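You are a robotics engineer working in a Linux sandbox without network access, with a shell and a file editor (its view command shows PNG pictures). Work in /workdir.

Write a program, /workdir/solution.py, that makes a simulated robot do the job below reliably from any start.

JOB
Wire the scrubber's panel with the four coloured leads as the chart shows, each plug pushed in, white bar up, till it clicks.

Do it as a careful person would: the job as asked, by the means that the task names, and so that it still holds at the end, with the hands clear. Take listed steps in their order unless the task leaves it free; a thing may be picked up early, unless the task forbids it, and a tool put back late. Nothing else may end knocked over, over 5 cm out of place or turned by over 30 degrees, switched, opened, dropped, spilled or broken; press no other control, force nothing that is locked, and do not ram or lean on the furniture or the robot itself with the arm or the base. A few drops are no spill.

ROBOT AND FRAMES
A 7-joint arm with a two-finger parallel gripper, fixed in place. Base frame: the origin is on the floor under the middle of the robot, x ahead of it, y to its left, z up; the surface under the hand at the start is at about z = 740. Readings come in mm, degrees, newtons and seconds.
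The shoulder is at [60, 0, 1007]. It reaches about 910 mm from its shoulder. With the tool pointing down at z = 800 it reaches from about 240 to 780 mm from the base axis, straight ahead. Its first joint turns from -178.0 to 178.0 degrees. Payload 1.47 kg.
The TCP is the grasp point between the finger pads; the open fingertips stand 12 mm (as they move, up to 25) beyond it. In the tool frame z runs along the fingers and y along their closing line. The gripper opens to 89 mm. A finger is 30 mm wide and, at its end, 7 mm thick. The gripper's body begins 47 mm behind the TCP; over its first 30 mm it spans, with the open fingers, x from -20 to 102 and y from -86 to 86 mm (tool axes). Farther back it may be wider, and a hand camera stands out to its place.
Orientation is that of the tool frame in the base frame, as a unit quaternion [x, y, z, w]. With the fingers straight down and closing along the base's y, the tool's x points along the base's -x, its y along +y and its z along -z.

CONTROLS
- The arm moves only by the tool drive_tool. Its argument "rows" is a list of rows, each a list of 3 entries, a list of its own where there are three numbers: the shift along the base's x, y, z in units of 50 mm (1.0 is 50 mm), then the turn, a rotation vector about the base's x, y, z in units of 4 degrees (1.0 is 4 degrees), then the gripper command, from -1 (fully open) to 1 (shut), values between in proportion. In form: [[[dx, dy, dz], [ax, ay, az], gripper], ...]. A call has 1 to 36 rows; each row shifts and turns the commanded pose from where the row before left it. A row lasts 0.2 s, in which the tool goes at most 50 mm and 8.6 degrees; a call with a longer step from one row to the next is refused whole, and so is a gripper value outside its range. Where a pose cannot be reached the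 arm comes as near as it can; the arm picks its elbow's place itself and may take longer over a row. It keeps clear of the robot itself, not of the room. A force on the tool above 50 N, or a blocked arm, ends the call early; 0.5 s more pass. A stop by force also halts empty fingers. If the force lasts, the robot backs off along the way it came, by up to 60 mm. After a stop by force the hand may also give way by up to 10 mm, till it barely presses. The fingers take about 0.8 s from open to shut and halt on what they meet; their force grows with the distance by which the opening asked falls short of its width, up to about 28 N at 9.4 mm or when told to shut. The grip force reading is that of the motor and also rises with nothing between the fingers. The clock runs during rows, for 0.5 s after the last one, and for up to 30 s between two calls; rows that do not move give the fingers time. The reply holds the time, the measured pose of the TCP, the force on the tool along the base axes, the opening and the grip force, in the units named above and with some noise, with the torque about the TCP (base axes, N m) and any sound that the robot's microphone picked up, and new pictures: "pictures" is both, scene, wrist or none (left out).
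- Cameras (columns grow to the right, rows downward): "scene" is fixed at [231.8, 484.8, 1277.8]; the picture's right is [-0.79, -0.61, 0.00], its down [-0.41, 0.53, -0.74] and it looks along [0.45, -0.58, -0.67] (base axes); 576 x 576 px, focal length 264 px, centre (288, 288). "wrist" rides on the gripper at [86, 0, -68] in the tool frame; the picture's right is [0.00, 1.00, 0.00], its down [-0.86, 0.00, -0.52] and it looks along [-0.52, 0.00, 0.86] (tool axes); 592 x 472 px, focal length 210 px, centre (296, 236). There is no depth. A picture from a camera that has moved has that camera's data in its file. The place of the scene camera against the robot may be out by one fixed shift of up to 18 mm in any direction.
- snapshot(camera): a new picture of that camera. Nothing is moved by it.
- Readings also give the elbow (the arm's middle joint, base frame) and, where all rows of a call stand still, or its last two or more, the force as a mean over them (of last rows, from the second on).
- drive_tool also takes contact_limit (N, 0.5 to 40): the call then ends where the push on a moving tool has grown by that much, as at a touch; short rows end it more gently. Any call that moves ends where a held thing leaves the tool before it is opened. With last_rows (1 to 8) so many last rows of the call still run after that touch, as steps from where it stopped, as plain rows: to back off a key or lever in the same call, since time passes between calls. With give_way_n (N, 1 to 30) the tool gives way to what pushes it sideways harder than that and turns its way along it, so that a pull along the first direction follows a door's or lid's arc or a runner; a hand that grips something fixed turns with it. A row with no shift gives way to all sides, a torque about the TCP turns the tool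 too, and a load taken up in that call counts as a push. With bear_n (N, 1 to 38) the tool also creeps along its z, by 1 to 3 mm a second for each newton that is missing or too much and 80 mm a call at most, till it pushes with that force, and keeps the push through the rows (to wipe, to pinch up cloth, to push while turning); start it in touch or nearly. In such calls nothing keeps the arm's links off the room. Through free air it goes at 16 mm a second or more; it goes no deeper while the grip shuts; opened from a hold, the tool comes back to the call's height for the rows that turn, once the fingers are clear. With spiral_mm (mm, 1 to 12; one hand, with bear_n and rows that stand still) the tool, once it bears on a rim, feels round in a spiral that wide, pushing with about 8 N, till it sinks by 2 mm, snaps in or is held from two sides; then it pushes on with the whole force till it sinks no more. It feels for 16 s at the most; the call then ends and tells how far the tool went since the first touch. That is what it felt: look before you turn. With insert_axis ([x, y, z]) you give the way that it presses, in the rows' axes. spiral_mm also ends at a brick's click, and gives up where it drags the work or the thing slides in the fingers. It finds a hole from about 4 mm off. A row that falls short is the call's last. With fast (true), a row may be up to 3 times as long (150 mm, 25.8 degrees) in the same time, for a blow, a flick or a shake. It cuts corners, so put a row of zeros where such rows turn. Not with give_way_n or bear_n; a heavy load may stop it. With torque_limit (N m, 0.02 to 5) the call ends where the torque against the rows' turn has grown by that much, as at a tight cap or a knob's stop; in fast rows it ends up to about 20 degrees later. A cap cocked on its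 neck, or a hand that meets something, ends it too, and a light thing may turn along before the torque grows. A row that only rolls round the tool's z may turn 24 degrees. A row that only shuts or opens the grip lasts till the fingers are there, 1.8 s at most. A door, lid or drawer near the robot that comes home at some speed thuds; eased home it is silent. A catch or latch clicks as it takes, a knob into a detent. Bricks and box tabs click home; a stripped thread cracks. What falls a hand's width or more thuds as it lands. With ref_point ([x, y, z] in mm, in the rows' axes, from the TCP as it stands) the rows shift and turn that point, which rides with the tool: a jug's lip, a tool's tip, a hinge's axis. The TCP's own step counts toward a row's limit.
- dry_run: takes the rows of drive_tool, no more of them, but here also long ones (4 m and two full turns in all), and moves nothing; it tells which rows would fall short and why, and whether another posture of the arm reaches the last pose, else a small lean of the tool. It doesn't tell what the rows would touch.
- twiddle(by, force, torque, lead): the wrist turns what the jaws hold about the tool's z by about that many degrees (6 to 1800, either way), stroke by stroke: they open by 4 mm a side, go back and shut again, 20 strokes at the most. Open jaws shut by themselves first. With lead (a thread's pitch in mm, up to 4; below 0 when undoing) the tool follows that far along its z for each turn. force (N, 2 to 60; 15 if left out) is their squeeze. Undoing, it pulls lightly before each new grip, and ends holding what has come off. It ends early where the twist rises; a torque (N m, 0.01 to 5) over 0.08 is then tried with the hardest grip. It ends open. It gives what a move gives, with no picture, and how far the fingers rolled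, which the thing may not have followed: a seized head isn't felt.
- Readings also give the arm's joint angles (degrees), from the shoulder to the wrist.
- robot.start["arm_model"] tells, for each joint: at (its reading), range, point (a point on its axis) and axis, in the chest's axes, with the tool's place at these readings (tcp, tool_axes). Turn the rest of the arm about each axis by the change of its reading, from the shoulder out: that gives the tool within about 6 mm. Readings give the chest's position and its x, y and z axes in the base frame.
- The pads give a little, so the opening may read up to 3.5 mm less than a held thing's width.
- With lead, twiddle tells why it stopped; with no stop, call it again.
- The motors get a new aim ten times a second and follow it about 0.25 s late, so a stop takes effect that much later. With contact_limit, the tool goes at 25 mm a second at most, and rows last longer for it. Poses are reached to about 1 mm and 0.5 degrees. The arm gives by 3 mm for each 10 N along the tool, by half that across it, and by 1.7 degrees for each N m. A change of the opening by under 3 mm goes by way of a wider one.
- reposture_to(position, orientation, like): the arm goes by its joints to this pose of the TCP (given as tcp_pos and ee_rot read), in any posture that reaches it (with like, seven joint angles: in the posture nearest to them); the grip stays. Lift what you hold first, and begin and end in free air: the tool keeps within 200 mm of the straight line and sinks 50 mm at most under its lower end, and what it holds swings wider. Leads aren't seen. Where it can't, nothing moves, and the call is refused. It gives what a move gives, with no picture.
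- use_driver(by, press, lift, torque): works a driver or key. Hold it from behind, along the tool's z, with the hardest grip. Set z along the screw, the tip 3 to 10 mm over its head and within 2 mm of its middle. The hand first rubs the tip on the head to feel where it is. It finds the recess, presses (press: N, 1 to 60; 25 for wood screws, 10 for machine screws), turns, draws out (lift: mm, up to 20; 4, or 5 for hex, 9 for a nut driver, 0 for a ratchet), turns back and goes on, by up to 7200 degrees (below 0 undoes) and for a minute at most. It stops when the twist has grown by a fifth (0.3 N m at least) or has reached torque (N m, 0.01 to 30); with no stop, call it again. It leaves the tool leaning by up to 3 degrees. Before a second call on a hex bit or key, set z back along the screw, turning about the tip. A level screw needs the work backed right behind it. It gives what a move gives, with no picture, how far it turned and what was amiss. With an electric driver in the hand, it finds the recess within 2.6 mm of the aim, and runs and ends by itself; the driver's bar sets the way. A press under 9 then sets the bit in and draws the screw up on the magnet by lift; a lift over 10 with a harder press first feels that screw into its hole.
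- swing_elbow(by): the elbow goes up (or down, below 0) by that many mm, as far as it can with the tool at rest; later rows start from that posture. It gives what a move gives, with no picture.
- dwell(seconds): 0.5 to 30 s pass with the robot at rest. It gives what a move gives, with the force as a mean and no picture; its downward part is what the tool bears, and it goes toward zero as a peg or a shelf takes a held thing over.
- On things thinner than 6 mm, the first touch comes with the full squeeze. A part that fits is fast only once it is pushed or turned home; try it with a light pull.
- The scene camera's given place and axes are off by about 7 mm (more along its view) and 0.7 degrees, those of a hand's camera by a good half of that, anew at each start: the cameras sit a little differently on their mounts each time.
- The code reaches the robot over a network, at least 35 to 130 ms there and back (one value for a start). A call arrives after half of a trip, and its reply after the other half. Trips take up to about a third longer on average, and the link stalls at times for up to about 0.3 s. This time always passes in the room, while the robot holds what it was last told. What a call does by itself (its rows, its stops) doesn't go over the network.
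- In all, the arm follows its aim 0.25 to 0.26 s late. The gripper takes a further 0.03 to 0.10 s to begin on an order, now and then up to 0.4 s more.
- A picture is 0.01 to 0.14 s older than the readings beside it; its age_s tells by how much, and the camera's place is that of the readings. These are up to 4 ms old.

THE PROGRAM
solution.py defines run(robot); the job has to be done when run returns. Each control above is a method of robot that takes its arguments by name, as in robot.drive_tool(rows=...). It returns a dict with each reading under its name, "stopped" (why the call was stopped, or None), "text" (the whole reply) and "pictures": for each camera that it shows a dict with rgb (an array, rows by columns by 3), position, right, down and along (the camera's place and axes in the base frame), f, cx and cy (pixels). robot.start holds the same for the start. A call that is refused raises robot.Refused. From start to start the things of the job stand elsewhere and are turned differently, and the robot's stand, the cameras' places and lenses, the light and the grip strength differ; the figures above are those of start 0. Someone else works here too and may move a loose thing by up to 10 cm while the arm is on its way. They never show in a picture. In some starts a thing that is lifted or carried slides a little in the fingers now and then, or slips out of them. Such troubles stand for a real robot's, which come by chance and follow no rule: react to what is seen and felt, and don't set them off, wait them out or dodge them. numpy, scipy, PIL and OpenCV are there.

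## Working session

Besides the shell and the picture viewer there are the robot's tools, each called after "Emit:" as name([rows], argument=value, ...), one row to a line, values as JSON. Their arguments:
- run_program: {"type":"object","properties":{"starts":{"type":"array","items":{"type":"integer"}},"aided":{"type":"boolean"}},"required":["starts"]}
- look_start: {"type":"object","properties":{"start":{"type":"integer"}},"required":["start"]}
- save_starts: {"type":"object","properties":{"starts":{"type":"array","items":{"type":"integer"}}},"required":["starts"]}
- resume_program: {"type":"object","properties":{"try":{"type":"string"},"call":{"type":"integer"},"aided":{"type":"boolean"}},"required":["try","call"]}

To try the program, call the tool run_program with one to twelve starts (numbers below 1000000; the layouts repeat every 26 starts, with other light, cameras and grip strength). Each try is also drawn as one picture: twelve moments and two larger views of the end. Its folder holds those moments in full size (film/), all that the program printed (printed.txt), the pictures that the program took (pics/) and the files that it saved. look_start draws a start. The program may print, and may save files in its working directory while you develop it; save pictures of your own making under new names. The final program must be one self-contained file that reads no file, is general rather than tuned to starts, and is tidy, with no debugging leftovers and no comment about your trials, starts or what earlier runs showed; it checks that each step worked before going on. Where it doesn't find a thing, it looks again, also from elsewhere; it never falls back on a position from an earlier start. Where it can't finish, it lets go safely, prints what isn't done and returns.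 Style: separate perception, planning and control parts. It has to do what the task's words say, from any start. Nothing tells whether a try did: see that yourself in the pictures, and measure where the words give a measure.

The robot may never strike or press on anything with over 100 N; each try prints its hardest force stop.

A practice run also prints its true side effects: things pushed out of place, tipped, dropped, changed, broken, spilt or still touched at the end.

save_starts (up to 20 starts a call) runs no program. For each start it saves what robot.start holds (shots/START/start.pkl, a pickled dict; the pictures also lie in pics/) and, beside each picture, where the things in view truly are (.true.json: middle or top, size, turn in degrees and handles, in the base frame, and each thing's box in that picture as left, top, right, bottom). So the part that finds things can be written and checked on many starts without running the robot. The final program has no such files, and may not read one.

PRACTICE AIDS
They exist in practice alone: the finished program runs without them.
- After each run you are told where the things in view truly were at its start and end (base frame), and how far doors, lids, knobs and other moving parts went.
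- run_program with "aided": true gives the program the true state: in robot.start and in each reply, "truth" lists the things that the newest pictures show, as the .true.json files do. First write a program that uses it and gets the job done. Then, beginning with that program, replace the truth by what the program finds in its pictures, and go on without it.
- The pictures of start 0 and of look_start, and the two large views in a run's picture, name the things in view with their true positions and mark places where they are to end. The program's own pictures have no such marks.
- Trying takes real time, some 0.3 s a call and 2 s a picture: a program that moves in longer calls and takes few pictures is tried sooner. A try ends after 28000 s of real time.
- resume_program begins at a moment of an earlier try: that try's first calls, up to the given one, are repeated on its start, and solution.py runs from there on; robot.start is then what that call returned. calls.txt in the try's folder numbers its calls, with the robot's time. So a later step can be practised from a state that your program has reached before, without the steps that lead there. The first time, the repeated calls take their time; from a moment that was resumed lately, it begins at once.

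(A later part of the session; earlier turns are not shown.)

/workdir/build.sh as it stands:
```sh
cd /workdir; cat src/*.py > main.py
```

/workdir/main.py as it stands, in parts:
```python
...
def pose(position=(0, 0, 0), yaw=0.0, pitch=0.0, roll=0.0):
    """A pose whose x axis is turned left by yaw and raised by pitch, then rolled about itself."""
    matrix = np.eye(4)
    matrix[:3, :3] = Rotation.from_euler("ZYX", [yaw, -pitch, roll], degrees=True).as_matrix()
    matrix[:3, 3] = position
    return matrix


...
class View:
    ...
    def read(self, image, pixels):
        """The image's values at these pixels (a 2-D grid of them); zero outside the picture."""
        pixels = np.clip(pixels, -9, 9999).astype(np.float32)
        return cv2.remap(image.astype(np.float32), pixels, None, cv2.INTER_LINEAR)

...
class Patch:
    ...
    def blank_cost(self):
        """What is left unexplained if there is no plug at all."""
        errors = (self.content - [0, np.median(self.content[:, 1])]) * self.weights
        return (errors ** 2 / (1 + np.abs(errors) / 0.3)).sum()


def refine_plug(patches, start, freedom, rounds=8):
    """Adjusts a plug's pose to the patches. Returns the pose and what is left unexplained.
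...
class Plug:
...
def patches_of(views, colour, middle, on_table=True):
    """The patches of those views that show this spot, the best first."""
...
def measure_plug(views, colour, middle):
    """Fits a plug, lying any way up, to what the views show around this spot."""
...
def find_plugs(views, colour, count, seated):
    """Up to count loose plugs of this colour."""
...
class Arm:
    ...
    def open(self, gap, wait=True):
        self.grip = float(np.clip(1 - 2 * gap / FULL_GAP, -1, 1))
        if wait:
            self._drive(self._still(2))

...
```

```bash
    def __init__(self, reach, table, wiring, failures):
        """failures holds the hand's poses of the grasps that have not worked out."""
        self.reach, self.table, self.wiring, self.failures = reach, table, wiring, failures

    def step(self, kind, grasp, path, cost, socket=None, further=()):
        """Makes a step, and adds the costs of its grasp and of reaching it all."""
        side, strain = self.reach.choose_side([grasp.hand, shifted(grasp.hand, [0, 0, 70]), *path[-2:], *further])
        alike = sum(np.abs(failed - grasp.hand)[:3].dot([30, 30, 30, 1]).max() < 4 for failed in self.failures)
        return Step(kind, grasp, path, side, cost + grasp.cost + strain + 4 * alike, socket)

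    def insertion(self, grasps, socket):
        """The best of these grasps with which the arm also reaches the socket."""
        best = None
        for grasp in grasps:
            if grasp.proper and (best is None or grasp.cost < best.cost):
                to_hand = inverse(grasp.held)
                path = [plug @ to_hand for plug in carrying_path(grasp.plug.pose, before_socket(socket))]
                deepest = shifted(socket_pose(socket), [5, 0, 0]) @ to_hand
                best = cheapest([best, self.step("insert", grasp, path, 0, socket, [deepest])])
        return best

    def pressing(self, socket):
        """Taking a plug that sticks in its socket, in order to push it home."""
        grasps = body_grasps(Surroundings(self.table, self.table.seated[socket]))
        return cheapest(self.step("press", grasp, [], 0, socket, [shifted(grasp.hand, [15, 0, 0])])
                        for grasp in grasps if grasp.proper and grasp.gap < 34)

    def prospect(self, errand, around, spot):
        """The cost of having the plug lie at this pose, from where it has to be put in later."""
        plug = Plug(errand.plug.colour, spot, 1.0)
        grasps = [Grasp(plug, hand_astride(plug.place, heading(spot), 36, 9.5, 1.5, lean), 36, 0.1 * lean, "body", True)
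                  for lean in (0, 14, 20)]
        onward = self.insertion(grasps, errand.socket)
        far = distance(spot, socket_pose(errand.socket))
        taut = max(0, distance(spot, errand.partner) - LEAD_SPAN)
        return around.clutter(spot) + (onward.cost if onward else DETOUR) + 0.01 * far + 0.1 * taut

    def laying(self, errand, around, grasps):
        """Carrying the plug to a free place."""
        plug = errand.plug
        spots = [pose([x, SOCKET_Y[errand.socket] + y, PLUG_HALF_HEIGHT], yaw) for x, y, yaw in
                 itertools.product(range(-220, -69, 30), range(-150, 151, 30), range(-45, 46, 15))]
        side_of_partner = np.sign(plug.place[1] - errand.partner[1, 3])
        spots = [spot for spot in spots if (spot[1, 3] - errand.partner[1, 3]) * side_of_partner > 50]
        spots.sort(key=lambda spot: around.clutter(spot) + 0.01 * distance(spot, plug.pose) + 0.02 * abs(heading(spot)))
        spots = sorted(((self.prospect(errand, around, spot), spot) for spot in spots[:80]), key=lambda s: s[0])
        best = None
        for grasp in grasps:
            if best and grasp.cost + spots[0][0] >= best.cost:
                break
            if self.reach.choose_side([grasp.hand])[1] < np.inf:
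                to_hand = inverse(grasp.held)
                for cost, spot in spots[:30]:
                    path = [place @ to_hand for place in carrying_path(plug.pose, shifted(spot, [0, 0, 1.5]))]
                    best = cheapest([best, self.step("lay", grasp, path, cost)])
        return best

    def dragging(self, errand, around, grasps):
        """Drawing the plug backward over the table, by its body or its cable, from under other things."""
        plug = errand.plug
        grasps = [grasp for grasp in grasps if self.reach.choose_side([grasp.hand])[1] < np.inf]
        steps = []
        for grasp in sorted(grasps, key=lambda grasp: grasp.cost)[:6]:
            trail = [plug.pose] + (around.own_cable if grasp.part == "cable" else [])
            trail = trail[:1 + np.argmin([distance(piece, shifted(grasp.hand, [0, 0, -25])) for piece in trail])]
            raised = shifted(grasp.hand, [0, 0, 5])
            for turn, length in itertools.product(range(-60, 61, 30), (45, 75, 105)):
                way = pose(trail[-1][:3, 3], heading(trail[-1]) + turn)
                onward = trail[1:] + [way @ pose([-back, 0, 0]) for back in range(6, length + 1, 6)]
                spot = next((piece for piece in onward if distance(piece, plug.pose) >= length), onward[-1]).copy()
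                spot[2, 3] = PLUG_HALF_HEIGHT
                sweep = [shifted(raised, -back * way[:3, 0]) for back in range(15, length + 1, 15)]
                cost = 0.15 * sum(around.snag(hand, 22.0 if grasp.part == "body" else 5.0) for hand in sweep)
                cost += self.prospect(errand, around, spot) + 0.02 * abs(turn) + 0.01 * length
                steps.append(self.step("drag", grasp, [raised, sweep[-1], shifted(sweep[-1], [0, 0, -4])], cost))
        return cheapest(steps)

    def rolling(self, around):
        """Rolling a plug that does not lie bar up over to its next face, by its boot."""
        plug, steps = around.plug, []
        axis = pose(plug.place, heading(plug.pose))
        for sense, back, start in itertools.product((1, -1), (0, 180), (18, 8)):
            to_go = (sense * plug.roll) % 360
            if to_go > 215:
                continue
            front = 2 * FINGER_HALF_WIDTH - PLUG_BACK + 1.5 if back else PLUG_BACK - 1.5
            hand = hand_astride(plug.place, heading(axis) + back, 16.0, front, max(0.5, plug.place[2] - 11), 0,
                                sense * start * (-1 if back else 1))
            path = [shifted(axis, [0, 0, max(0, 15 - plug.place[2])]) @ pose(roll=-sense * turn) @ inverse(axis) @ hand
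                    for turn in np.linspace(0, start + 50, 4)]
            cost = 0.3 * (18 - start) + 0.02 * to_go + 0.3 * around.snag(path[-1], 8.0)
            steps.append(self.step("roll", Grasp(plug, hand, 16.0, around.snag(hand, 16.0), "boot"), path, cost))
        return cheapest(steps)

    def remedy(self, errand, around, grasps):
        """A step that makes it easier to put this plug in."""
        steps = [self.dragging(errand, around, grasps + cable_grasps(around))]
        if errand.plug.upright:
            steps.append(self.laying(errand, around, grasps))
            penalties = [2.0, around.cover()]
        else:
            steps.append(self.rolling(around))
            penalties = [DETOUR, around.cover()]
        for step, penalty in zip(steps, penalties):
            if step:
                step.cost += penalty
        return cheapest(steps)

    def errands(self):
        """Gives each loose plug its socket, left to left, so that no lead gets a loop."""
        errands = []
        for colour in COLOURS:
            sockets = [socket for socket, wanted in enumerate(self.wiring) if wanted == colour]
            empty = [socket for socket in sockets if socket not in self.table.seated]
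            loose = sorted((plug for plug in self.table.loose if plug.colour == colour), key=lambda plug: -plug.place[1])
            if len(loose) == len(empty) == 2:
                errands += [Errand(loose[0], empty[0], loose[1].pose), Errand(loose[1], empty[1], loose[0].pose)]
            elif loose and empty:
                socket = min(empty, key=lambda socket: abs(SOCKET_Y[socket] - loose[0].place[1]))
                errands.append(Errand(loose[0], socket, socket_pose(sum(sockets) - socket)))
        return errands

    def next_step(self):
        """The most promising step for the loose plugs, or None."""
        errands = self.errands()
        options, best = [], None
        for errand, regret in zip(errands, regrets(errands)):
            around = Surroundings(self.table, errand.plug)
            grasps = body_grasps(around)
            step = self.insertion(grasps, errand.socket)
            if step is None:
                grasps = body_grasps(around, rolls=(0, -8, 8, -15, 15))
                step = self.insertion(grasps, errand.socket)
            log("      option", errand.plug.colour, errand.socket, "regret %.1f cover %.1f" % (regret, around.cover()), step and round(float(step.cost), 1))
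            if step:
                step.cost += regret + around.cover()
            options.append((regret, errand, around, grasps))
            best = cheapest([best, step])
        for regret, errand, around, grasps in sorted(options, key=lambda option: option[0]):
            if best is None or best.cost > DETOUR + regret + 3:
                step = self.remedy(errand, around, grasps)
                log("      remedy", errand.plug.colour, errand.socket, step and (step.kind, step.grasp.part, round(float(step.cost), 1)))
                if step:
                    step.cost = DETOUR + regret + 0.6 * step.cost
                best = cheapest([best, step])
        return best


# ---- The order of the plugs ----------------------------------------------------------

def cable_course(one, other):
    """Points of a curve along which a cable will roughly lie, with its plugs at these poses."""
    t = np.linspace(0, 1, 40)[:, None]
    for bulge in range(300, 0, -15):
        a, b, c, d = (transform(plug, [PLUG_TAIL - back, 0, 0])[:2]
                      for plug, back in ((one, 0), (one, bulge), (other, bulge), (other, 0)))
        points = (1 - t) ** 3 * a + 3 * (1 - t) ** 2 * t * b + 3 * (1 - t) * t ** 2 * c + t ** 3 * d
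        if np.linalg.norm(np.diff(points, axis=0), axis=1).sum() < CABLE_LENGTH - 10:
            break
    return points


def regrets(errands):
    """For each errand: how much more trouble is to be expected in all if it is done first.

    Trouble comes where a plug is carried past its partner (a loop), where it drags its partner
    along, and where a cable comes to lie across a plug that has yet to be taken.
    """
    everything = frozenset(range(len(errands)))
    leads = {frozenset(i for i in everything if errands[i].plug.colour == colour) for colour in COLOURS}

    @functools.lru_cache(maxsize=None)
    def covering(moved):
        first, *second = (errands[i] for i in moved)
        course = cable_course(socket_pose(first.socket), socket_pose(second[0].socket) if second else first.partner)
        gaps = [np.linalg.norm(course - errand.plug.place[:2], axis=1).min() for errand in errands]
        return DETOUR * np.exp(-(np.array(gaps) / 30) ** 2)

    def trouble(index, done):
        errand, cost = errands[index], 0.0
        for lead in leads:
            if lead & done and index not in lead:
                cost += covering(lead & done)[index]
            elif index in lead and len(lead - done) == 2:
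                start, goal = (y - errand.partner[1, 3] for y in (errand.plug.place[1], SOCKET_Y[errand.socket]))
                cost += 3 * DETOUR * np.clip((20 - goal * np.sign(start)) / 50, 0, 1)
                cost += 0.03 * max(0, distance(socket_pose(errand.socket), errand.partner) - LEAD_SPAN)
        return cost

    @functools.lru_cache(maxsize=None)
    def still_to_come(done):
        return min((trouble(i, done) + still_to_come(done | {i}) for i in everything - done), default=0.0)

    nothing = frozenset()
    return [trouble(i, nothing) + still_to_come(frozenset([i])) - still_to_come(nothing) for i in range(len(errands))]
E
python3 - <<'E'
p='/workdir/src/c_plugs.py'; s=open(p).read()
s=s.replace('''        return np.degrees(np.arcsin(self.pose[2, 0]))
''','''        return np.degrees(np.arcsin(self.pose[2, 0]))

    @property
    def upright(self):
        return abs(self.roll) < 35 and abs(self.pitch) < 20
''')
open(p,'w').write(s)
E
cat > src/e_control.py <<'E'


# ======================================================================================
# Control
# ======================================================================================

class Setback(Exception):
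    """A step did not work out; the job goes on from a fresh look."""


class Arm:
    """Moves the hand between poses given in the panel's frame, and takes pictures."""

    def __init__(self, robot):
        self.robot, self.reply = robot, robot.start
        self.frame, self.mount = np.eye(4), np.eye(4)
        self.table_colour = None
        self.grip = -1.0
        self.snaps = self.pops = 0

    @property
    def hand(self):
        tool = np.eye(4)
        tool[:3, :3] = Rotation.from_quat(self.reply["ee_rot"]).as_matrix()
        tool[:3, 3] = self.reply["tcp_pos"]
        return inverse(self.frame) @ tool @ TOOL_IN_HAND

    @property
    def gap(self):
        return self.reply["finger_gap"]

    @property
    def side(self):
        return 1 if self.reply["joint angles"][6] > 0 else -1

    def _call(self, control, **arguments):
        try:
            return control(**arguments)
        except self.robot.Refused as refusal:
            raise Setback(f"a call was refused: {refusal}") from refusal

    def _act(self, control, **arguments):
        self.reply = self._call(control, **arguments)
        heard = str(self.reply.get("heard", ""))
        self.snaps += heard.count("snap")
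        self.pops += heard.count("pop")
        log_reply(self.reply)

    def _rows(self, waypoints, stride, turn):
        rows, here = [], self.frame @ self.hand
        for waypoint in waypoints:
            there = self.frame @ waypoint
            shift = there[:3, 3] - here[:3, 3]
            spin = Rotation.from_matrix(there[:3, :3] @ here[:3, :3].T).as_rotvec(degrees=True)
            count = int(np.ceil(max(np.linalg.norm(shift) / stride, np.linalg.norm(spin) / turn) - 1e-3))
            if count:
                rows += [[(shift / count / 50).tolist(), (spin / count / 4).tolist(), self.grip]] * count
                here = there
        return rows

    def _still(self, count):
        return [[[0, 0, 0], [0, 0, 0], self.grip]] * count

    def _drive(self, rows, **options):
        """Runs rows; returns whether they ran to their end."""
        for first in range(0, len(rows), 36):
            self._act(self.robot.drive_tool, rows=rows[first:first + 36], **options)
            if self.reply["stopped"]:
                return False
        return True

    def can_follow(self, *waypoints):
        rows = self._rows(waypoints, 4000, 60) + self._still(1)
        return "short" not in self._call(self.robot.dry_run, rows=rows)["text"]

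    def move(self, *waypoints, stride=36.0, **guard):
        """Goes along a way on which nothing should resist."""
        if not self._drive(self._rows(waypoints, stride, 7.0) + self._still(1), **guard):
            raise Setback(f"the arm was stopped: {self.reply['stopped']}")
        if distance(self.hand, waypoints[-1]) > 12:
            raise Setback("the arm fell short")

    def settle(self, target, tolerance, tries=4):
        """Goes to a pose nearby and takes out what is left of the error."""
        for _ in range(tries):
            error = inverse(target) @ self.hand
            turn = np.degrees(Rotation.from_matrix(error[:3, :3]).magnitude())
            if np.abs(error[:3, 3]).max() < tolerance and turn < 1.5 * tolerance:
                return
            self.move(target, stride=6.0)

    def feel(self, target, force, stride):
        """Goes slowly toward a pose until something resists with this force."""
        self._drive(self._rows([target], stride, 2.0) + self._still(1), contact_limit=force)

    def open(self, gap, wait=True):
        self.grip = float(np.clip(1 - 2 * gap / FULL_GAP, -1, 1))
        if wait:
            self._drive(self._still(2))

    def shut(self):
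        self.open(0)

    def wind_wrist(self, side, bearing):
        """Goes to the plain posture at this bearing (base frame), high up, with the wrist on this side."""
        place = pose([SHOULDER[0], 0, TABLE_Z + 260], bearing) @ pose([380, 0, 0])
        self._drive(self._rows([inverse(self.frame) @ place @ pose(yaw=35 * self.side)], 36.0, 7.0))
        tool = place @ pose(yaw=35 * side) @ TOOL_IN_HAND
        self._act(self.robot.reposture_to, position=tool[:3, 3].tolist(),
                  orientation=Rotation.from_matrix(tool[:3, :3]).as_quat().tolist(),
                  like=[bearing, -5, 0, 115, 0, 70, 145 * side])

    def view_of(self, picture):
        view = View(picture, self.gap)
        view.camera = inverse(self.frame) @ view.reported @ self.mount
        if self.table_colour is not None:
            view.sort_colours(self.table_colour)
        return view

    def look(self):
        self._drive(self._still(1), pictures="wrist")
        log_view(self)
        return self.view_of(self.reply["pictures"]["wrist"])


class Job:
    """Finds the panel, reads the chart, and then looks, plans and acts until all plugs are in."""

    MOST_STEPS = 40
    GUARD = 7.0         # N: less than it takes to pull a plug out
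    PUSH = 20.0         # N: enough to push a plug home

    def __init__(self, robot):
        self.robot, self.arm = robot, Arm(robot)
        self.wiring = None
        self.views = []
        self.table = Table({}, [], {})
        self.clicked = set()
        self.failures = []
        self.way_back = []

    @property
    def reach(self):
        return Reach(self.arm.frame, self.arm.side)

    def travel(self, hand, side, *onward):
        """Goes over the panel's height to a pose from which the arm can go on to the others."""
        arm = self.arm

        def route():
            return [shifted(end, [0, 0, max(0, SAFE_Z - end[2, 3])]) for end in (arm.hand, hand)] + [hand]

        if side != arm.side or not arm.can_follow(*route(), *onward):
            log("   wind wrist", side, "was", arm.side)
            arm.move(route()[0])
            arm.wind_wrist(side, self.reach.bearing(hand[:3, 3]) + heading(arm.frame))
            if not arm.can_follow(*route(), *onward):
                raise Setback("out of reach")
        arm.move(*route())

    # ---- Looking ----

    def look_from(self, viewpoints):
        """Pictures from those of the camera's places (x, y, z, yaw, pitch) that the arm gets to."""
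        views = []
        self.arm.open(FULL_GAP, wait=False)
        for *camera, yaw, pitch in viewpoints:
            hand = self.reach.viewpoint(np.array(camera, float), yaw, pitch)
            try:
                if hand is not None:
                    self.travel(hand, self.arm.side)
                    views.append(self.arm.look())
            except Setback as setback:
                print("No picture from there:", setback)
        return views

    def find_panel(self):
        """Seeks the panel from where the hand is and, failing that, from all around."""
        arm = self.arm
        if self.measure_panel(arm.look()):
            return
        for bearing in (0, 40, -40, 80, -80):
            arm.wind_wrist(arm.side, bearing)
            arm.move(inverse(arm.frame) @ pose([SHOULDER[0], 0, TABLE_Z + 320], bearing) @ pose([380, 0, 0], 0, 12))
            if self.measure_panel(arm.look()):
                return
        raise Setback("the panel was not found")

    def measure_panel(self, view):
        """If the view shows the panel, looks at it closely and takes it for the frame of all poses."""
        arm, side = self.arm, self.arm.side
        rough, score = search_panel(view)
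        log("panel rough", rough[:3, 3], heading(rough), score)
        if score < 0.35:
            return False
        arm.frame = rough
        views = self.look_from([(-190, 0, 250, 0, 12)])
        rough, score = search_panel(views[0]) if views else (rough, 0)
        log("panel rough", rough[:3, 3], heading(rough), score)
        if score < 0.45:
            return False
        arm.frame = rough
        views += self.look_from([(-130, 150 * side, 215, -10 * side, 0), (-170, -170 * side, 210, 45 * side, 10),
                                 (-200, 0, 170, 10 * side, 35)])
        fit = calibrate(views, rough)
        log_fit(fit)
        if fit.agreement < 0.7 or len(views) < 3:
            return False
        arm.frame, arm.mount = fit.panel, fit.mount
        for view in views:
            view.camera = fit.camera(view)
        arm.table_colour = table_colour(views)
        return True

    def find_wiring(self):
        for viewpoint in ((-70, 0, 320, 0, 42), (-130, 80, 300, 0, 48), (-130, -80, 300, 0, 48),
                          (-40, 0, 300, 0, 55), (-100, 0, 360, 0, 35)):
            for view in self.look_from([viewpoint]):
                self.wiring = read_chart(view)
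                log("wiring", self.wiring)
            if self.wiring:
                return
        raise Setback("the chart could not be read")

    def unfinished(self):
        return [socket for socket in range(len(SOCKET_Y)) if socket not in self.clicked]

    def survey(self, effort):
        """Looks along the panel where work is left; with more effort, more widely and from elsewhere."""
        ys = [plug.place[1] for plug in self.table.loose] + [SOCKET_Y[socket] for socket in self.unfinished()]
        if effort or not self.views:
            ys = [-340 - 50 * min(effort, 3), 340 + 50 * min(effort, 3)]
        low, high = (min(ys) - 40, max(ys) + 40) if ys and not self.arm.pops else (min(ys + [-290]), max(ys + [290]))
        count = max(3, int(np.ceil((high - low) / 170)) + 1)
        ys = (low + high) / 2 + np.linspace(-0.5, 0.5, count) * max(high - low, 220)
        if abs(self.arm.hand[1, 3] - ys[0]) > abs(self.arm.hand[1, 3] - ys[-1]):
            ys = ys[::-1]
        xs, z = ((-220, -120), 240) if effort < 2 else (((-90, -180), 200), ((-200, -330), 260))[effort % 2]
        views = self.look_from([(xs[(index + effort) % 2], y, z, 0, 0) for index, y in enumerate(ys)])
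        if len(views) < 2:
            raise Setback("the table could not be looked over")
        self.views = views
        seated = self.check_sockets()
        loose = []
        for colour in COLOURS:
            count = sum(wanted == colour and socket not in seated for socket, wanted in enumerate(self.wiring))
            loose += find_plugs(views, colour, count, seated) if count else []
        self.table = Table(map_leads(views), loose, seated)
        log_table(self)

    def check_sockets(self):
        """Returns the plugs in the sockets, and ceases to trust those that may have come loose."""
        seated = {socket: plug for socket, plug in {**self.table.seated, **find_seated(self.views, self.wiring)}.items()
                  if plug}
        loosened = {socket for socket in self.clicked
                    if socket not in seated or seated[socket].place[0] < -PLUG_FRONT - 3}
        self.clicked = self.clicked - loosened if len(loosened) >= self.arm.pops else set()
        self.arm.pops = 0
        return seated

    # ---- Handling ----

    def aim(self, grasp):
        """Takes a close look at the plug; returns the grasp, set right by what that shows."""
        old = grasp.plug
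        patch = Patch(self.arm.look(), old.colour, old.place)
        alone, cost = refine_plug([patch], old.pose, [15, 15, 0, 0, 0, 30])
        log("   close", describe(Plug(old.colour, alone, 1 - cost / patch.blank_cost())))
        if cost > 0.55 * patch.blank_cost() or distance(alone, old.pose) > 5:
            raise Setback("the plug is no longer where it was")
        new = refine_plug([patch] + patches_of(self.views, old.colour, old.place)[:2], alone, [5, 5, 3, 10, 10, 10])[0]
        change = pose(new[:3, 3] * [1, 1, 0], heading(new)) @ inverse(pose(old.place * [1, 1, 0], heading(old.pose)))
        return replace(grasp, plug=replace(old, pose=new), hand=change @ grasp.hand)

    def take_hold(self, step):
        """Comes down on the step's grasp and shuts the fingers; returns the grasp as it came out."""
        arm, grasp = self.arm, step.grasp
        arm.open(grasp.gap, wait=False)
        above = [0, 0, 65 if grasp.hand[2, 3] < 50 else 40]
        self.travel(shifted(grasp.hand, above), step.side, grasp.hand, *step.path)
        if grasp.part != "cable" and step.kind != "press":
            grasp = self.aim(grasp)
        arm.settle(shifted(grasp.hand, above), 1.0, tries=2)
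        arm.feel(grasp.hand, self.GUARD, stride=5)
        log("   down", (arm.hand[:3, 3] - grasp.hand[:3, 3]).round(1))
        if arm.hand[2, 3] - grasp.hand[2, 3] > 5:
            raise Setback("something is under the fingers")
        if not arm.reply["stopped"]:
            arm.settle(grasp.hand, 1.2, tries=1)
        arm.shut()
        grasp = replace(grasp, hand=arm.hand)
        log("   gap", arm.gap, arm.reply["grip_force"], "held", grasp.held[:3, 3].round(1))
        thinnest, thickest = grasp.thickness
        if not thinnest <= arm.gap <= thickest:
            raise Setback(f"the fingers did not close on the plug's {grasp.part} alone")
        return grasp

    def carry(self, path):
        """Follows a path with the plug; a cable that snags stops the hand."""
        for index, hand in enumerate(path):
            if not index or distance(hand, path[index - 1]) > 1 or not np.allclose(hand, path[index - 1], atol=0.02):
                self.way_back.append(hand)
        self.arm.move(*path, stride=20, contact_limit=self.GUARD)

    def push_home(self, socket, held):
        """Pushes the plug along its socket; returns whether it clicked or is hard home."""
        arm = self.arm
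        snaps, home = arm.snaps, socket_pose(socket)[0, 3]
        arm.feel(shifted(arm.hand, [home - (arm.hand @ held)[0, 3] + 12, 0, 0]), self.PUSH, stride=2)
        short = home - (arm.hand @ held)[0, 3]
        fingertips = transform(arm.hand, corners((FINGER_HALF_WIDTH,), (0,), (-FINGER_LENGTH, -FINGER_LENGTH + 22)))
        log("   pushed", ((arm.hand @ held)[:3, 3] - socket_pose(socket)[:3, 3]).round(1), "snap", arm.snaps - snaps, "fingers", fingertips[:, 0].max().round(1))
        return arm.snaps > snaps or (arm.reply["stopped"] and short < 1.5 and fingertips[:, 0].max() < -2)

    def insert(self, grasp, socket):
        """Carries the plug to its socket, lines it up by sight and pushes it in."""
        arm, held, before = self.arm, grasp.held, before_socket(socket)
        around = Surroundings(self.table, grasp.plug)
        path = [plug @ inverse(held) for plug in carrying_path(grasp.hand @ held, before)]
        self.carry(path)
        for y, z in ((0, 0), (0, 2.5), (0, -2.5), (2.5, 0), (-2.5, 0)):
            held = measure_held(arm.look(), grasp.plug.colour, arm.hand, held)
            if held is None:
                raise Setback("the plug is no longer in the fingers")
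            entered = shifted(socket_pose(socket), [-6, 0, 0]) @ inverse(held)
            if around.collides(entered, 22.0) or self.reach.slack(entered, arm.side) < -3:
                raise Setback("the plug has slid too far in the fingers")
            start = shifted(before, [0, y, z]) @ inverse(held)
            arm.settle(start, 0.6)
            log("   at", ((arm.hand @ held)[:3, 3] - before[:3, 3]).round(1), "held", held[:3, 3].round(1))
            clicked = self.push_home(socket, held)
            if clicked or (arm.hand @ held)[0, 3] > -PLUG_FRONT - 7:
                return clicked
            arm.move(start, stride=5)
        raise Setback("the plug would not go in")

    def put_back(self):
        """Takes a plug that is still in the fingers back to where it was picked up."""
        arm = self.arm
        grasp, *passed = self.way_back
        if arm.gap > 10 and arm.hand[2, 3] > grasp[2, 3] + 8:
            lifted = passed[0]
            risen = shifted(arm.hand, [0, 0, max(0, lifted[2, 3] - arm.hand[2, 3])])
            arm.move(*[shifted(risen, [min(0, -60 - risen[0, 3]), 0, 0])] * (distance(risen, lifted) > 30), lifted,
                     stride=20, contact_limit=2 * self.GUARD)
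            arm.feel(shifted(grasp, [0, 0, 1.5]), self.GUARD, stride=5)

    def let_go(self):
        """Opens the fingers a little and takes the hand up."""
        arm = self.arm
        if arm.grip > 0.99:
            arm.open(arm.gap + 9)
        clear = shifted(arm.hand, 22 * arm.hand[:3, 2] - [2, 0, 0])
        arm.move(clear, shifted(clear, [-8, 0, max(0, SAFE_Z - 30 - clear[2, 3])]), stride=20)

    def do_step(self, step):
        log_step(step, self.arm)
        grasp = self.take_hold(step)
        if step.socket is None:
            self.way_back = [grasp.hand] * (step.kind == "lay")
            self.carry(step.path)
            grasp.plug.pose[:] = step.grasp.plug.pose[:] = self.arm.hand @ grasp.held
            return
        self.way_back = [grasp.hand] * (step.kind == "insert")
        clicked = self.insert(grasp, step.socket) if step.kind == "insert" else self.push_home(step.socket, grasp.held)
        self.table.loose = [plug for plug in self.table.loose if plug is not step.grasp.plug]
        self.table.seated[step.socket] = replace(grasp.plug, pose=socket_pose(step.socket))
        self.way_back = []
        if not clicked:
            raise Setback("the plug is in its socket but has not clicked")
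        self.clicked.add(step.socket)

    def attempt(self, step):
        """Does a step and leaves the hand empty and up, whatever happens."""
        self.way_back = []
        try:
            self.do_step(step)
        except Setback as setback:
            print(f"Setback with a {step.grasp.plug.colour} plug: {setback}")
            self.failures.append(step.grasp.hand)
            if len(self.way_back) > 1:
                self.put_back()
        finally:
            self.let_go()

    def next_step(self):
        planner = Planner(self.reach, self.table, self.wiring, self.failures)
        presses = (planner.pressing(socket) for socket in self.unfinished() if socket in self.table.seated)
        return next((step for step in presses if step), None) or planner.next_step()

    def wire(self):
        effort = 0
        for _ in range(self.MOST_STEPS):
            try:
                all_were_in = not self.unfinished()
                self.survey(effort)
                if all_were_in and not self.unfinished():
                    return
                missing = len(SOCKET_Y) - len(self.table.seated) - len(self.table.loose)
                step = self.next_step() if effort or not missing else None
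                effort = int(missing > 0) if step else effort + 1
                if step:
                    self.attempt(step)
            except Setback as setback:
                print("Setback:", setback)
                effort += 1
            if effort > 5:
                return

    def run(self):
        try:
            self.find_panel()
            self.find_wiring()
            self.wire()
        except Setback as setback:
            print("Cannot go on:", setback)
        if self.unfinished():
            print("Not done: no plug is home in", ", ".join(SOCKET_NAMES[socket] for socket in self.unfinished()))
        else:
            print("All eight plugs are home.")


def run(robot):
    Job(robot).run()
E
sed -i 's/^from dataclasses import dataclass$/from dataclasses import dataclass, replace/' src/a_model.py
cat > src/z_dev.py <<'E'


# DEV
import pickle as _pickle
_views = []


def describe(plug):
    return "%s %s yaw %.1f pitch %.1f roll %.1f match %.2f" % (
        plug.colour, plug.place.round(1), heading(plug.pose), plug.pitch, plug.roll, plug.match)


def log(*items):
    print(*items)


_n = [0]


def log_reply(reply):
    if reply.get("heard") or reply["stopped"]:
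        print("      t", reply["time_s"], "heard", reply.get("heard"), "stop", str(reply["stopped"])[:90], reply["contact_force"])


def log_view(arm):
    _views.append((arm.reply["pictures"]["wrist"]["position"], arm.gap, arm.reply["time_s"]))


def log_fit(fit):
    print("panel", fit.panel[:3, 3].round(2), round(heading(fit.panel), 2), "mount", fit.mount[:3, 3].round(2),
          Rotation.from_matrix(fit.mount[:3, :3]).as_rotvec(degrees=True).round(2), "agreement", round(fit.agreement, 2))


_surveys = []


def log_table(job):
    n = len(_views)
    print("SURVEY", len(_surveys), "views", n - len(job.views), "to", n - 1, "t", job.arm.reply["time_s"], "seated", sorted(job.table.seated), "clicked", sorted(job.clicked))
    for plug in job.table.loose:
        print("   plug", describe(plug))
    _surveys.append(dict(first=n - len(job.views), last=n - 1, side=job.arm.side, failures=list(job.failures),
                         loose=[(p.colour, p.pose.copy(), p.match) for p in job.table.loose],
                         seated={s: (p.colour, p.pose.copy(), p.match) for s, p in job.table.seated.items()}))
    _pickle.dump(dict(views=_views, surveys=_surveys, frame=job.arm.frame, mount=job.arm.mount, tc=job.arm.table_colour, wiring=job.wiring), open("dev.pkl", "wb"))


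def log_step(step, arm):
    g = step.grasp
    print("STEP", step.kind, g.plug.colour, g.part, "->", step.socket, "side", step.side, "gap", g.gap, "cost %.1f/%.1f" % (g.cost, step.cost),
          "hand", g.hand[:3, 3].round(), Rotation.from_matrix(g.hand[:3, :3]).as_euler("ZYX", degrees=True).round(),
          "to", step.path and step.path[-1][:3, 3].round(), "t", arm.reply["time_s"])
E
sh build.sh && python3 -c "import main" && cat > t4.py <<'E'
from t3 import *
W=('red', 'blue', 'yellow', 'red', 'blue', 'green', 'yellow', 'green')
ims=[]
for ids in ((22,26,29,33,36,40),(123,126,130,133,136),(191,195,198,201,204),(233,236,239,242,245),(268,271,274,277),(298,301,304),(338,341,345)):
    S=[prep(i) for i in ids]; print('---',ids)
    t=time.time(); seated={s:p for s,p in find_seated(S,W).items() if p}; t1=time.time()
    if ids[0]>260:
        for s in (2,3,4,6,7)+((5,) if ids[0]>290 else ()): seated.setdefault(s,Plug(W[s],socket_pose(s),1))
    loose=[]
    for col in COLOURS:
        n=sum(w==col and s not in seated for s,w in enumerate(W)); loose+=find_plugs(S,col,n,seated) if n else []
    t2=time.time(); T=Table(map_leads(S),loose,seated); t3=time.time()
    for p in loose: print('  ',describe(p))
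    st=Planner(Reach(c.panel,1),T,W,[]).next_step(); t4=time.time()
    class A: reply={'time_s':0}
    if st: log_step(st,A)
    print('times',np.diff([t,t1,t2,t3,t4]).round(1))
    im=show(T.leads).copy()
    px=lambda p:(int(round(418-p[1])),int(round(98-p[0])))
    for p in loose:
        for q in trace_cable(T.leads[p.colour],p): cv2.circle(im,px(q[:3,3]),1,(0,0,0),-1)
    ims.append(im)
mont(ims,2,'v/a.png')
E
sed -i 's/im=im\[::-1,::-1\]\[50:230,150:570\]/im=im[::-1,::-1][50:280,150:570]/' t3.py; python3 t4.py
```

```text
--- (22, 26, 29, 33, 36, 40)
   red [-80.9 133.9   8.6] yaw -37.7 pitch -0.4 roll 3.1 match 0.87
   red [-146.    52.7    9.2] yaw -38.2 pitch -0.1 roll 1.2 match 0.86
   yellow [ -44.  -191.4    8.5] yaw 4.3 pitch 0.3 roll 1.6 match 0.87
   yellow [-50.8 -87.6   8. ] yaw 4.3 pitch 0.5 roll 2.9 match 0.85
   green [-111.1  -25.6    7.9] yaw 0.4 pitch -0.8 roll 2.0 match 0.87
   green [-115.1 -135.3    8.5] yaw -2.7 pitch -1.0 roll 1.5 match 0.87
   blue [-85.9 367.1   7.6] yaw -4.6 pitch -1.9 roll 4.5 match 0.89
   blue [-98.5 263.3   8. ] yaw -6.1 pitch -0.5 roll 1.3 match 0.88
      option red 0 regret 5.5 cover 0.0 0.5
      option red 3 regret 0.0 cover 0.0 0.5
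      option yellow 2 regret 5.4 cover 0.0 0.0
      option yellow 6 regret 4.0 cover 0.0 0.0
      option green 5 regret 4.9 cover 0.0 0.0
      option green 7 regret 0.0 cover 0.0 0.0
      option blue 1 regret 28.2 cover 0.0 0.5
      option blue 4 regret 0.1 cover 0.0 0.5
STEP insert green body -> 7 side 1 gap 36.0 cost 0.0/0.0 hand [-121. -135.   26.] [-3.  0.  0.] to [ -39. -290.   58.] t 0
times [ 0.1 13.1  1.4  0.9]
--- (123, 126, 130, 133, 136)
      socket 1 [-1.2 -0.4 -0. ] 3.4 match 0.9 1
      socket 6 [-1.  -0.2  0. ] -0.0 match 0.87 2
   red [-146.    52.5    8.8] yaw -37.9 pitch -0.7 roll 2.4 match 0.90
   red [-80.7 133.9   8.2] yaw -37.4 pitch -0.2 roll 5.6 match 0.88
   yellow [-51.6 -87.3   8.7] yaw 0.9 pitch 0.0 roll 0.7 match 0.84
   green [-113.4 -136.1    8.7] yaw -1.1 pitch -2.4 roll 1.4 match 0.87
   green [-111.1  -25.8    8.7] yaw 0.3 pitch -0.4 roll 3.3 match 0.87
   blue [-99.1 260.2   9.5] yaw 86.7 pitch -2.4 roll 3.0 match 0.87
      option red 0 regret 8.8 cover 0.0 0.5
      option red 3 regret 0.0 cover 0.0 0.5
      option yellow 2 regret 11.4 cover 0.0 0.0
      option green 5 regret 2.4 cover 0.0 0.0
      option green 7 regret 0.0 cover 0.0 0.0
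      option blue 4 regret 15.9 cover 0.0 0.0
STEP insert green body -> 7 side 1 gap 36.0 cost 0.0/0.0 hand [-119. -136.   26.] [-1.  0.  0.] to [ -39. -290.   58.] t 0
times [0.5 7.6 1.5 0.5]
--- (191, 195, 198, 201, 204)
      socket 1 [-1.2 -1.1  0.2] -0.7 match 0.88 2
      socket 2 [-1.  -0.4  0.1] -0.9 match 0.91 1
      socket 4 [-0.7  0.2  0.4] -3.4 match 0.9 2
      socket 6 [-0.7 -0.3  0. ] 0.9 match 0.88 1
   red [-151.9   42.3    8.7] yaw -44.5 pitch -0.9 roll 2.0 match 0.89
   red [-80.6 133.8   8.4] yaw -37.5 pitch 0.8 roll 5.4 match 0.84
   green [-103.8 -110.4    8.5] yaw 4.7 pitch -2.0 roll 2.4 match 0.90
   green [-111.   -25.7    8.7] yaw -0.1 pitch -0.0 roll 4.6 match 0.90
      option red 0 regret 0.0 cover 85.2 71.4
      option red 3 regret 0.0 cover 0.0 0.5
      option green 5 regret 0.0 cover 0.0 21.6
      option green 7 regret 0.0 cover 0.0 2.3
STEP insert red body -> 3 side -1 gap 36.0 cost 0.0/0.5 hand [-156.   46.   26.] [-45.   0.   0.] to [-39.  25.  58.] t 0
times [1.5 5.3 1.2 0.4]
--- (233, 236, 239, 242, 245)
      socket 1 [-0.7 -0.8 -0.1] 3.8 match 0.89 1
      socket 2 [-1.1 -0.4  0.1] -0.9 match 0.91 1
      socket 3 [-1.2 -0.5  0.1] -0.2 match 0.9 2
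      socket 4 [-0.6  0.2  0.5] -3.8 match 0.9 2
      socket 6 [-1.2 -0.   0.2] -0.6 match 0.87 2
   red [-69.4 131.4   8.1] yaw 10.4 pitch 0.6 roll 1.9 match 0.83
   green [-103.9 -110.3    8.8] yaw 4.7 pitch -1.9 roll 2.5 match 0.89
   green [-111.1  -25.7    8.9] yaw 0.5 pitch -1.5 roll 4.6 match 0.89
      option red 0 regret 0.0 cover 78.0 129.9
      option green 5 regret 0.0 cover 0.0 20.5
      option green 7 regret 0.0 cover 0.0 2.3
STEP insert green body -> 7 side 1 gap 31.0 cost 2.3/2.3 hand [-109. -111.   27.] [5. 0. 0.] to [ -39. -290.   58.] t 0
times [1.6 3.8 1.5 0.5]
--- (268, 271, 274, 277)
      socket 1 [-1.3 -1.1  0.4] 0.8 match 0.89 2
      socket 2 [-0.7 -0.2  0. ] 2.2 match 0.91 1
      socket 3 [-0.9 -0.2 -0. ] 1.1 match 0.91 1
      socket 4 [-0.6 -0.6  0.1] -0.8 match 0.91 1
      socket 6 [-1.2  0.1  0.3] 0.6 match 0.88 2
   red [-69.7 131.5   8.7] yaw 10.4 pitch 0.6 roll 3.4 match 0.80
   green [-107.2  -41.6    8.4] yaw 56.7 pitch -0.6 roll 1.3 match 0.86
      option red 0 regret 0.0 cover 58.8 112.3
      option green 5 regret 0.0 cover 0.0 0.0
STEP insert green body -> 5 side 1 gap 36.0 cost 0.0/0.0 hand [-110.  -46.   26.] [57.  0.  0.] to [-39. -75.  59.] t 0
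times [1.5 3.  1.4 0.2]
--- (298, 301, 304)
      socket 1 [-1.1 -1.3 -0. ] -1.1 match 0.88 2
      socket 2 [-1.4 -0.6  0.3] -0.9 match 0.89 2
      socket 3 [-1.4 -0.5  0.4] -0.2 match 0.9 2
      socket 4 [-1.1 -1.4  0.5] -3.6 match 0.9 1
   red [-68.6 132.5   9. ] yaw 14.1 pitch 1.8 roll 4.5 match 0.83
      option red 0 regret 0.0 cover 90.0 142.2
      remedy red 0 ('drag', 'cable', 8.4)
STEP drag red cable -> None side 1 gap 22.0 cost 2.9/15.0 hand [-108.  123.   25.] [14.  0.  0.] to [-181.  104.   26.] t 0
times [1.5 1.5 1.3 1.7]
--- (338, 341, 345)
      socket 2 [-1.2 -0.5  0.1] -0.7 match 0.9 2
      socket 3 [-0.8 -0.6  0.3] -0.4 match 0.92 1
   red [-96.4 155.6   8.3] yaw 31.3 pitch 0.6 roll 1.1 match 0.87
   blue [-115.9  202.7    8.6] yaw 52.8 pitch -0.2 roll 2.8 match 0.87
      option red 0 regret 1.3 cover 0.0 0.5
      option blue 1 regret 0.0 cover 0.0 0.3
STEP insert blue body -> 1 side 1 gap 36.0 cost 0.3/0.3 hand [-119.  198.   27.] [53.  0.  0.] to [-39. 190.  58.] t 0
times [0.6 3.  1.4 0.3]
```

View /workdir/v/a.png

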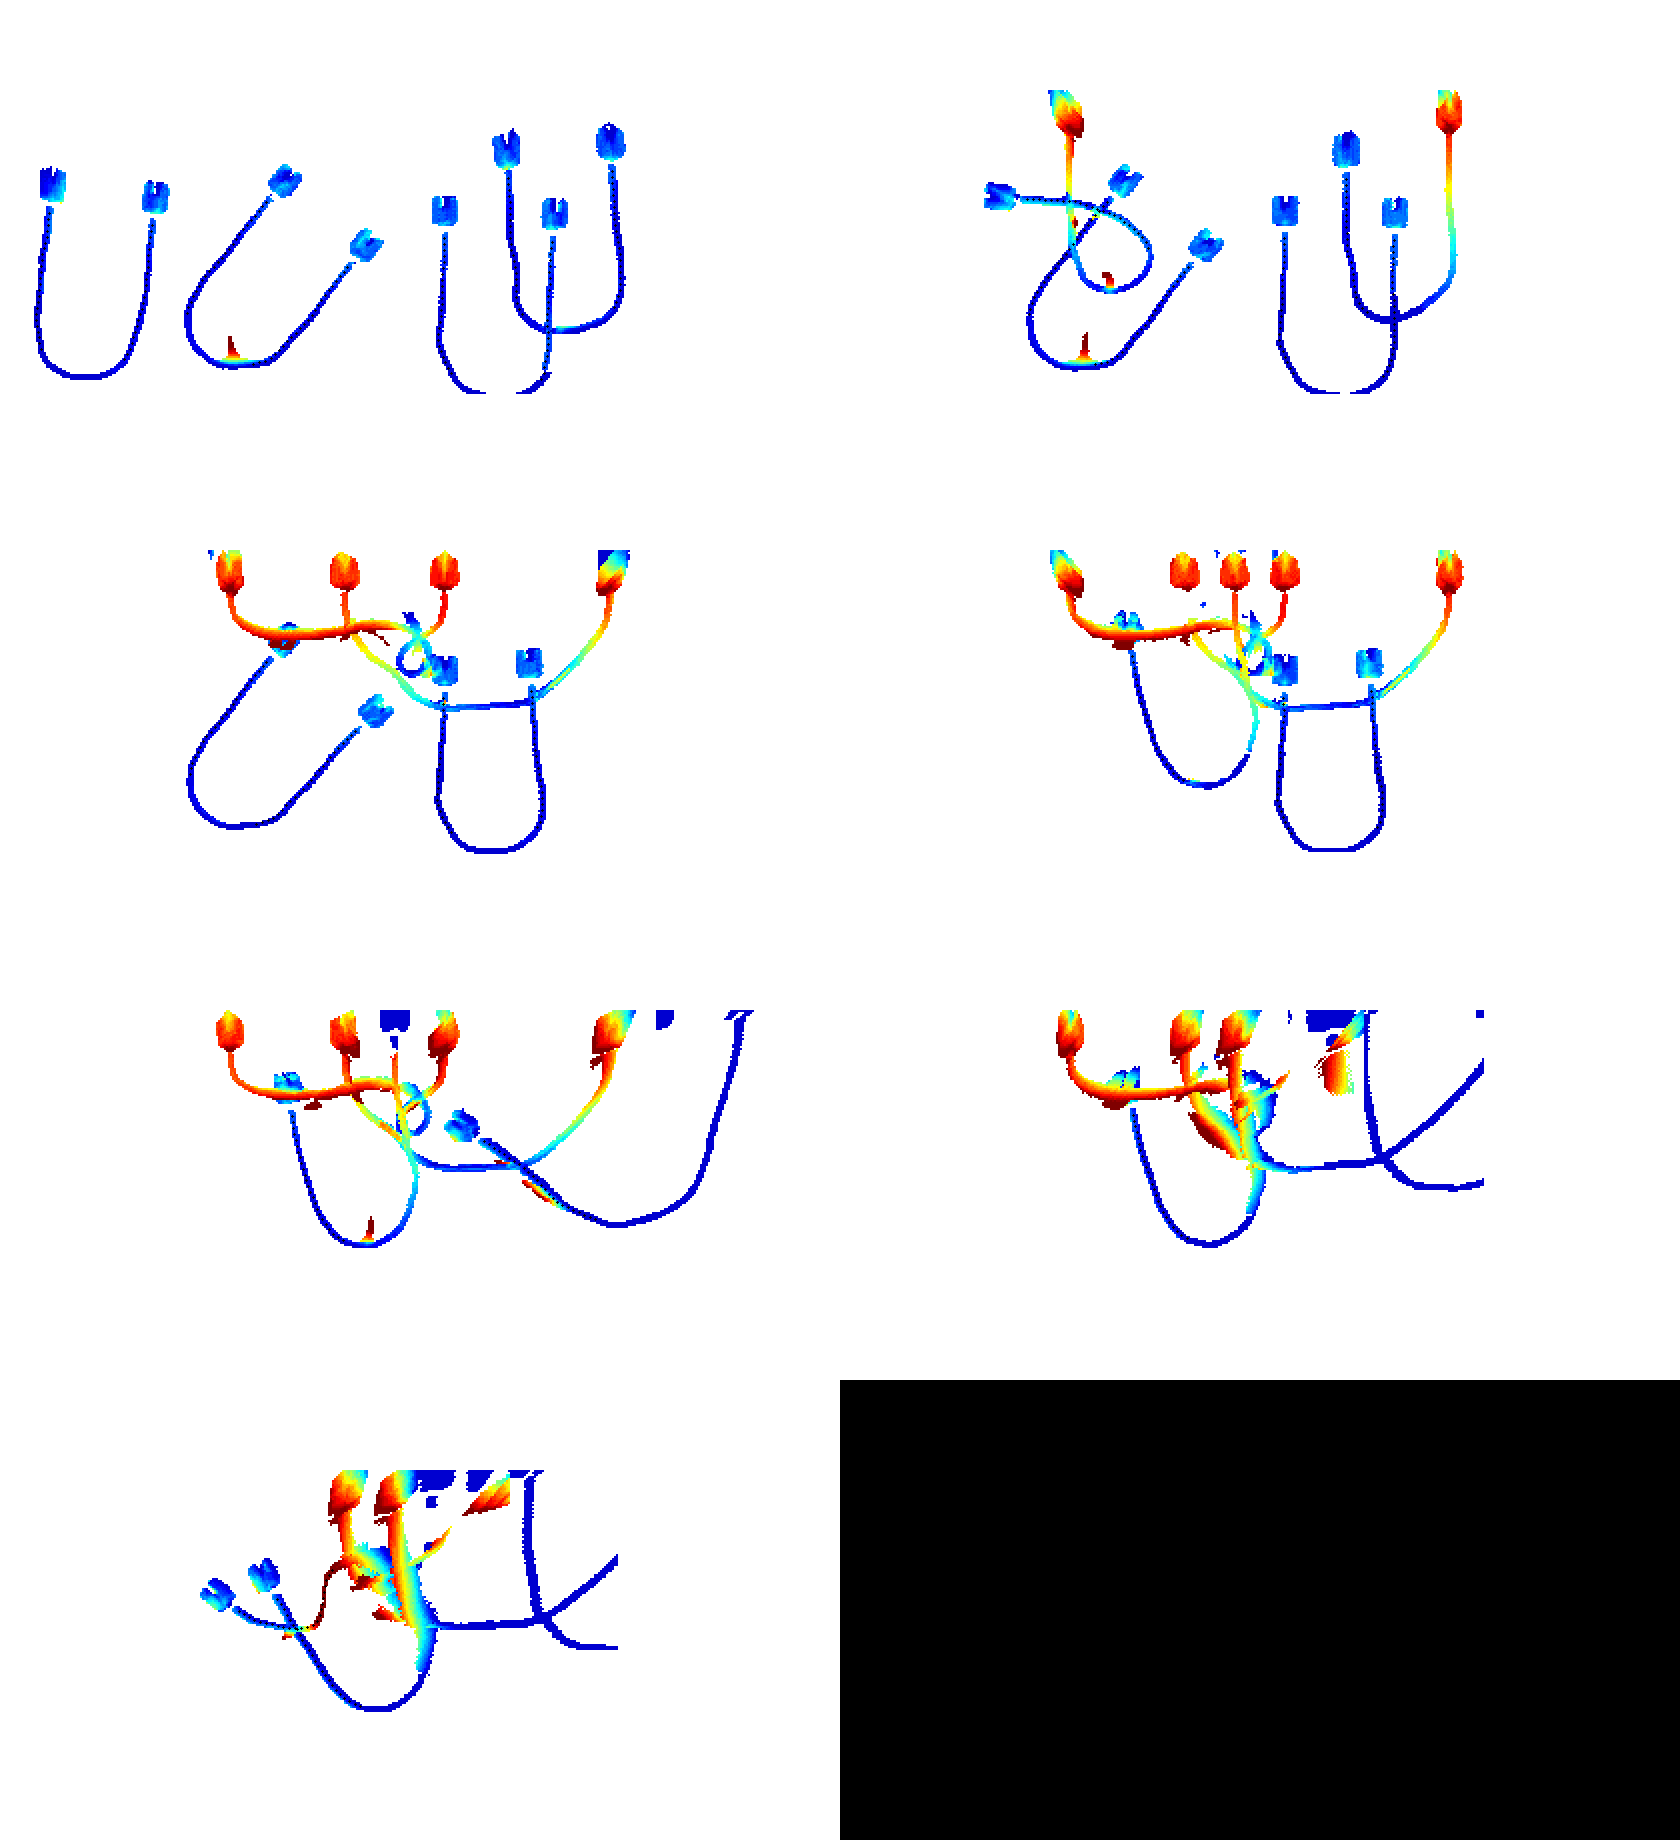

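```bash
cd /workdir && cat > sub.py <<'E'
def sub(path, old, new):
    path='/workdir/src/'+{'a':'a_model','b':'b_perception','c':'c_plugs','d':'d_planning','e':'e_control','z':'z_dev'}[path]+'.py'
    s=open(path).read(); assert s.count(old)==1, (path, s.count(old), old); open(path,'w').write(s.replace(old,new))
E
python3 - <<'E'
from sub import sub
sub('c','''def measure_plug(views, colour, middle):
    """Fits a plug, lying any way up, to what the views show around this spot."""
    patches = patches_of(views, colour, middle)
    if not patches:
        return None
    guesses = []
''','''def measure_plug(views, colour, middle, known):
    """Fits a plug, lying any way up, to what the views show around this spot.

    A plug that the last look showed there is tried first, as it may not have moved.
    """
    patches = patches_of(views, colour, middle)
    if not patches:
        return None
    loose = [15, 15, 15, 40, 40, 40] if len(patches) > 1 else [15, 15, 1, 5, 5, 40]
    blank = sum(patch.blank_cost() for patch in patches)
    for plug in known:
        if plug.colour == colour and plug.upright and np.linalg.norm(plug.place - middle) < 12:
            again, cost = refine_plug(patches, plug.pose, loose)
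            if 1 - cost / blank > max(0.8, plug.match - 0.04) and np.allclose(again[:3, :3], plug.pose[:3, :3], atol=0.1):
                return Plug(colour, again, 1 - cost / blank)
    guesses = []
''')
sub('c','''    loose = [15, 15, 15, 40, 40, 40] if len(patches) > 1 else [15, 15, 1, 5, 5, 40]
    rough =''','''    rough =''')
sub('c',"    return Plug(colour, best, 1 - cost / sum(patch.blank_cost() for patch in patches))","    return Plug(colour, best, 1 - cost / blank)")
sub('c',"def find_plugs(views, colour, count, seated):","def find_plugs(views, colour, count, seated, known=()):")
sub('c',"measure_plug(views, colour, spot)","measure_plug(views, colour, spot, known)")
sub('e',"find_plugs(views, colour, count, seated) if","find_plugs(views, colour, count, seated, self.table.loose) if")
E
sh build.sh && cp main.py solution.py && python3 -m pyflakes main.py 2>/dev/null
```

```text
(no output)
```

```bash
cd /workdir && python3 - <<'E'
from sub import sub
sub('c',"for side in box[1:]) < 18","for side in box[1:]) < 12")
E
sh build.sh && cp main.py solution.py
```

```text
(no output)
```

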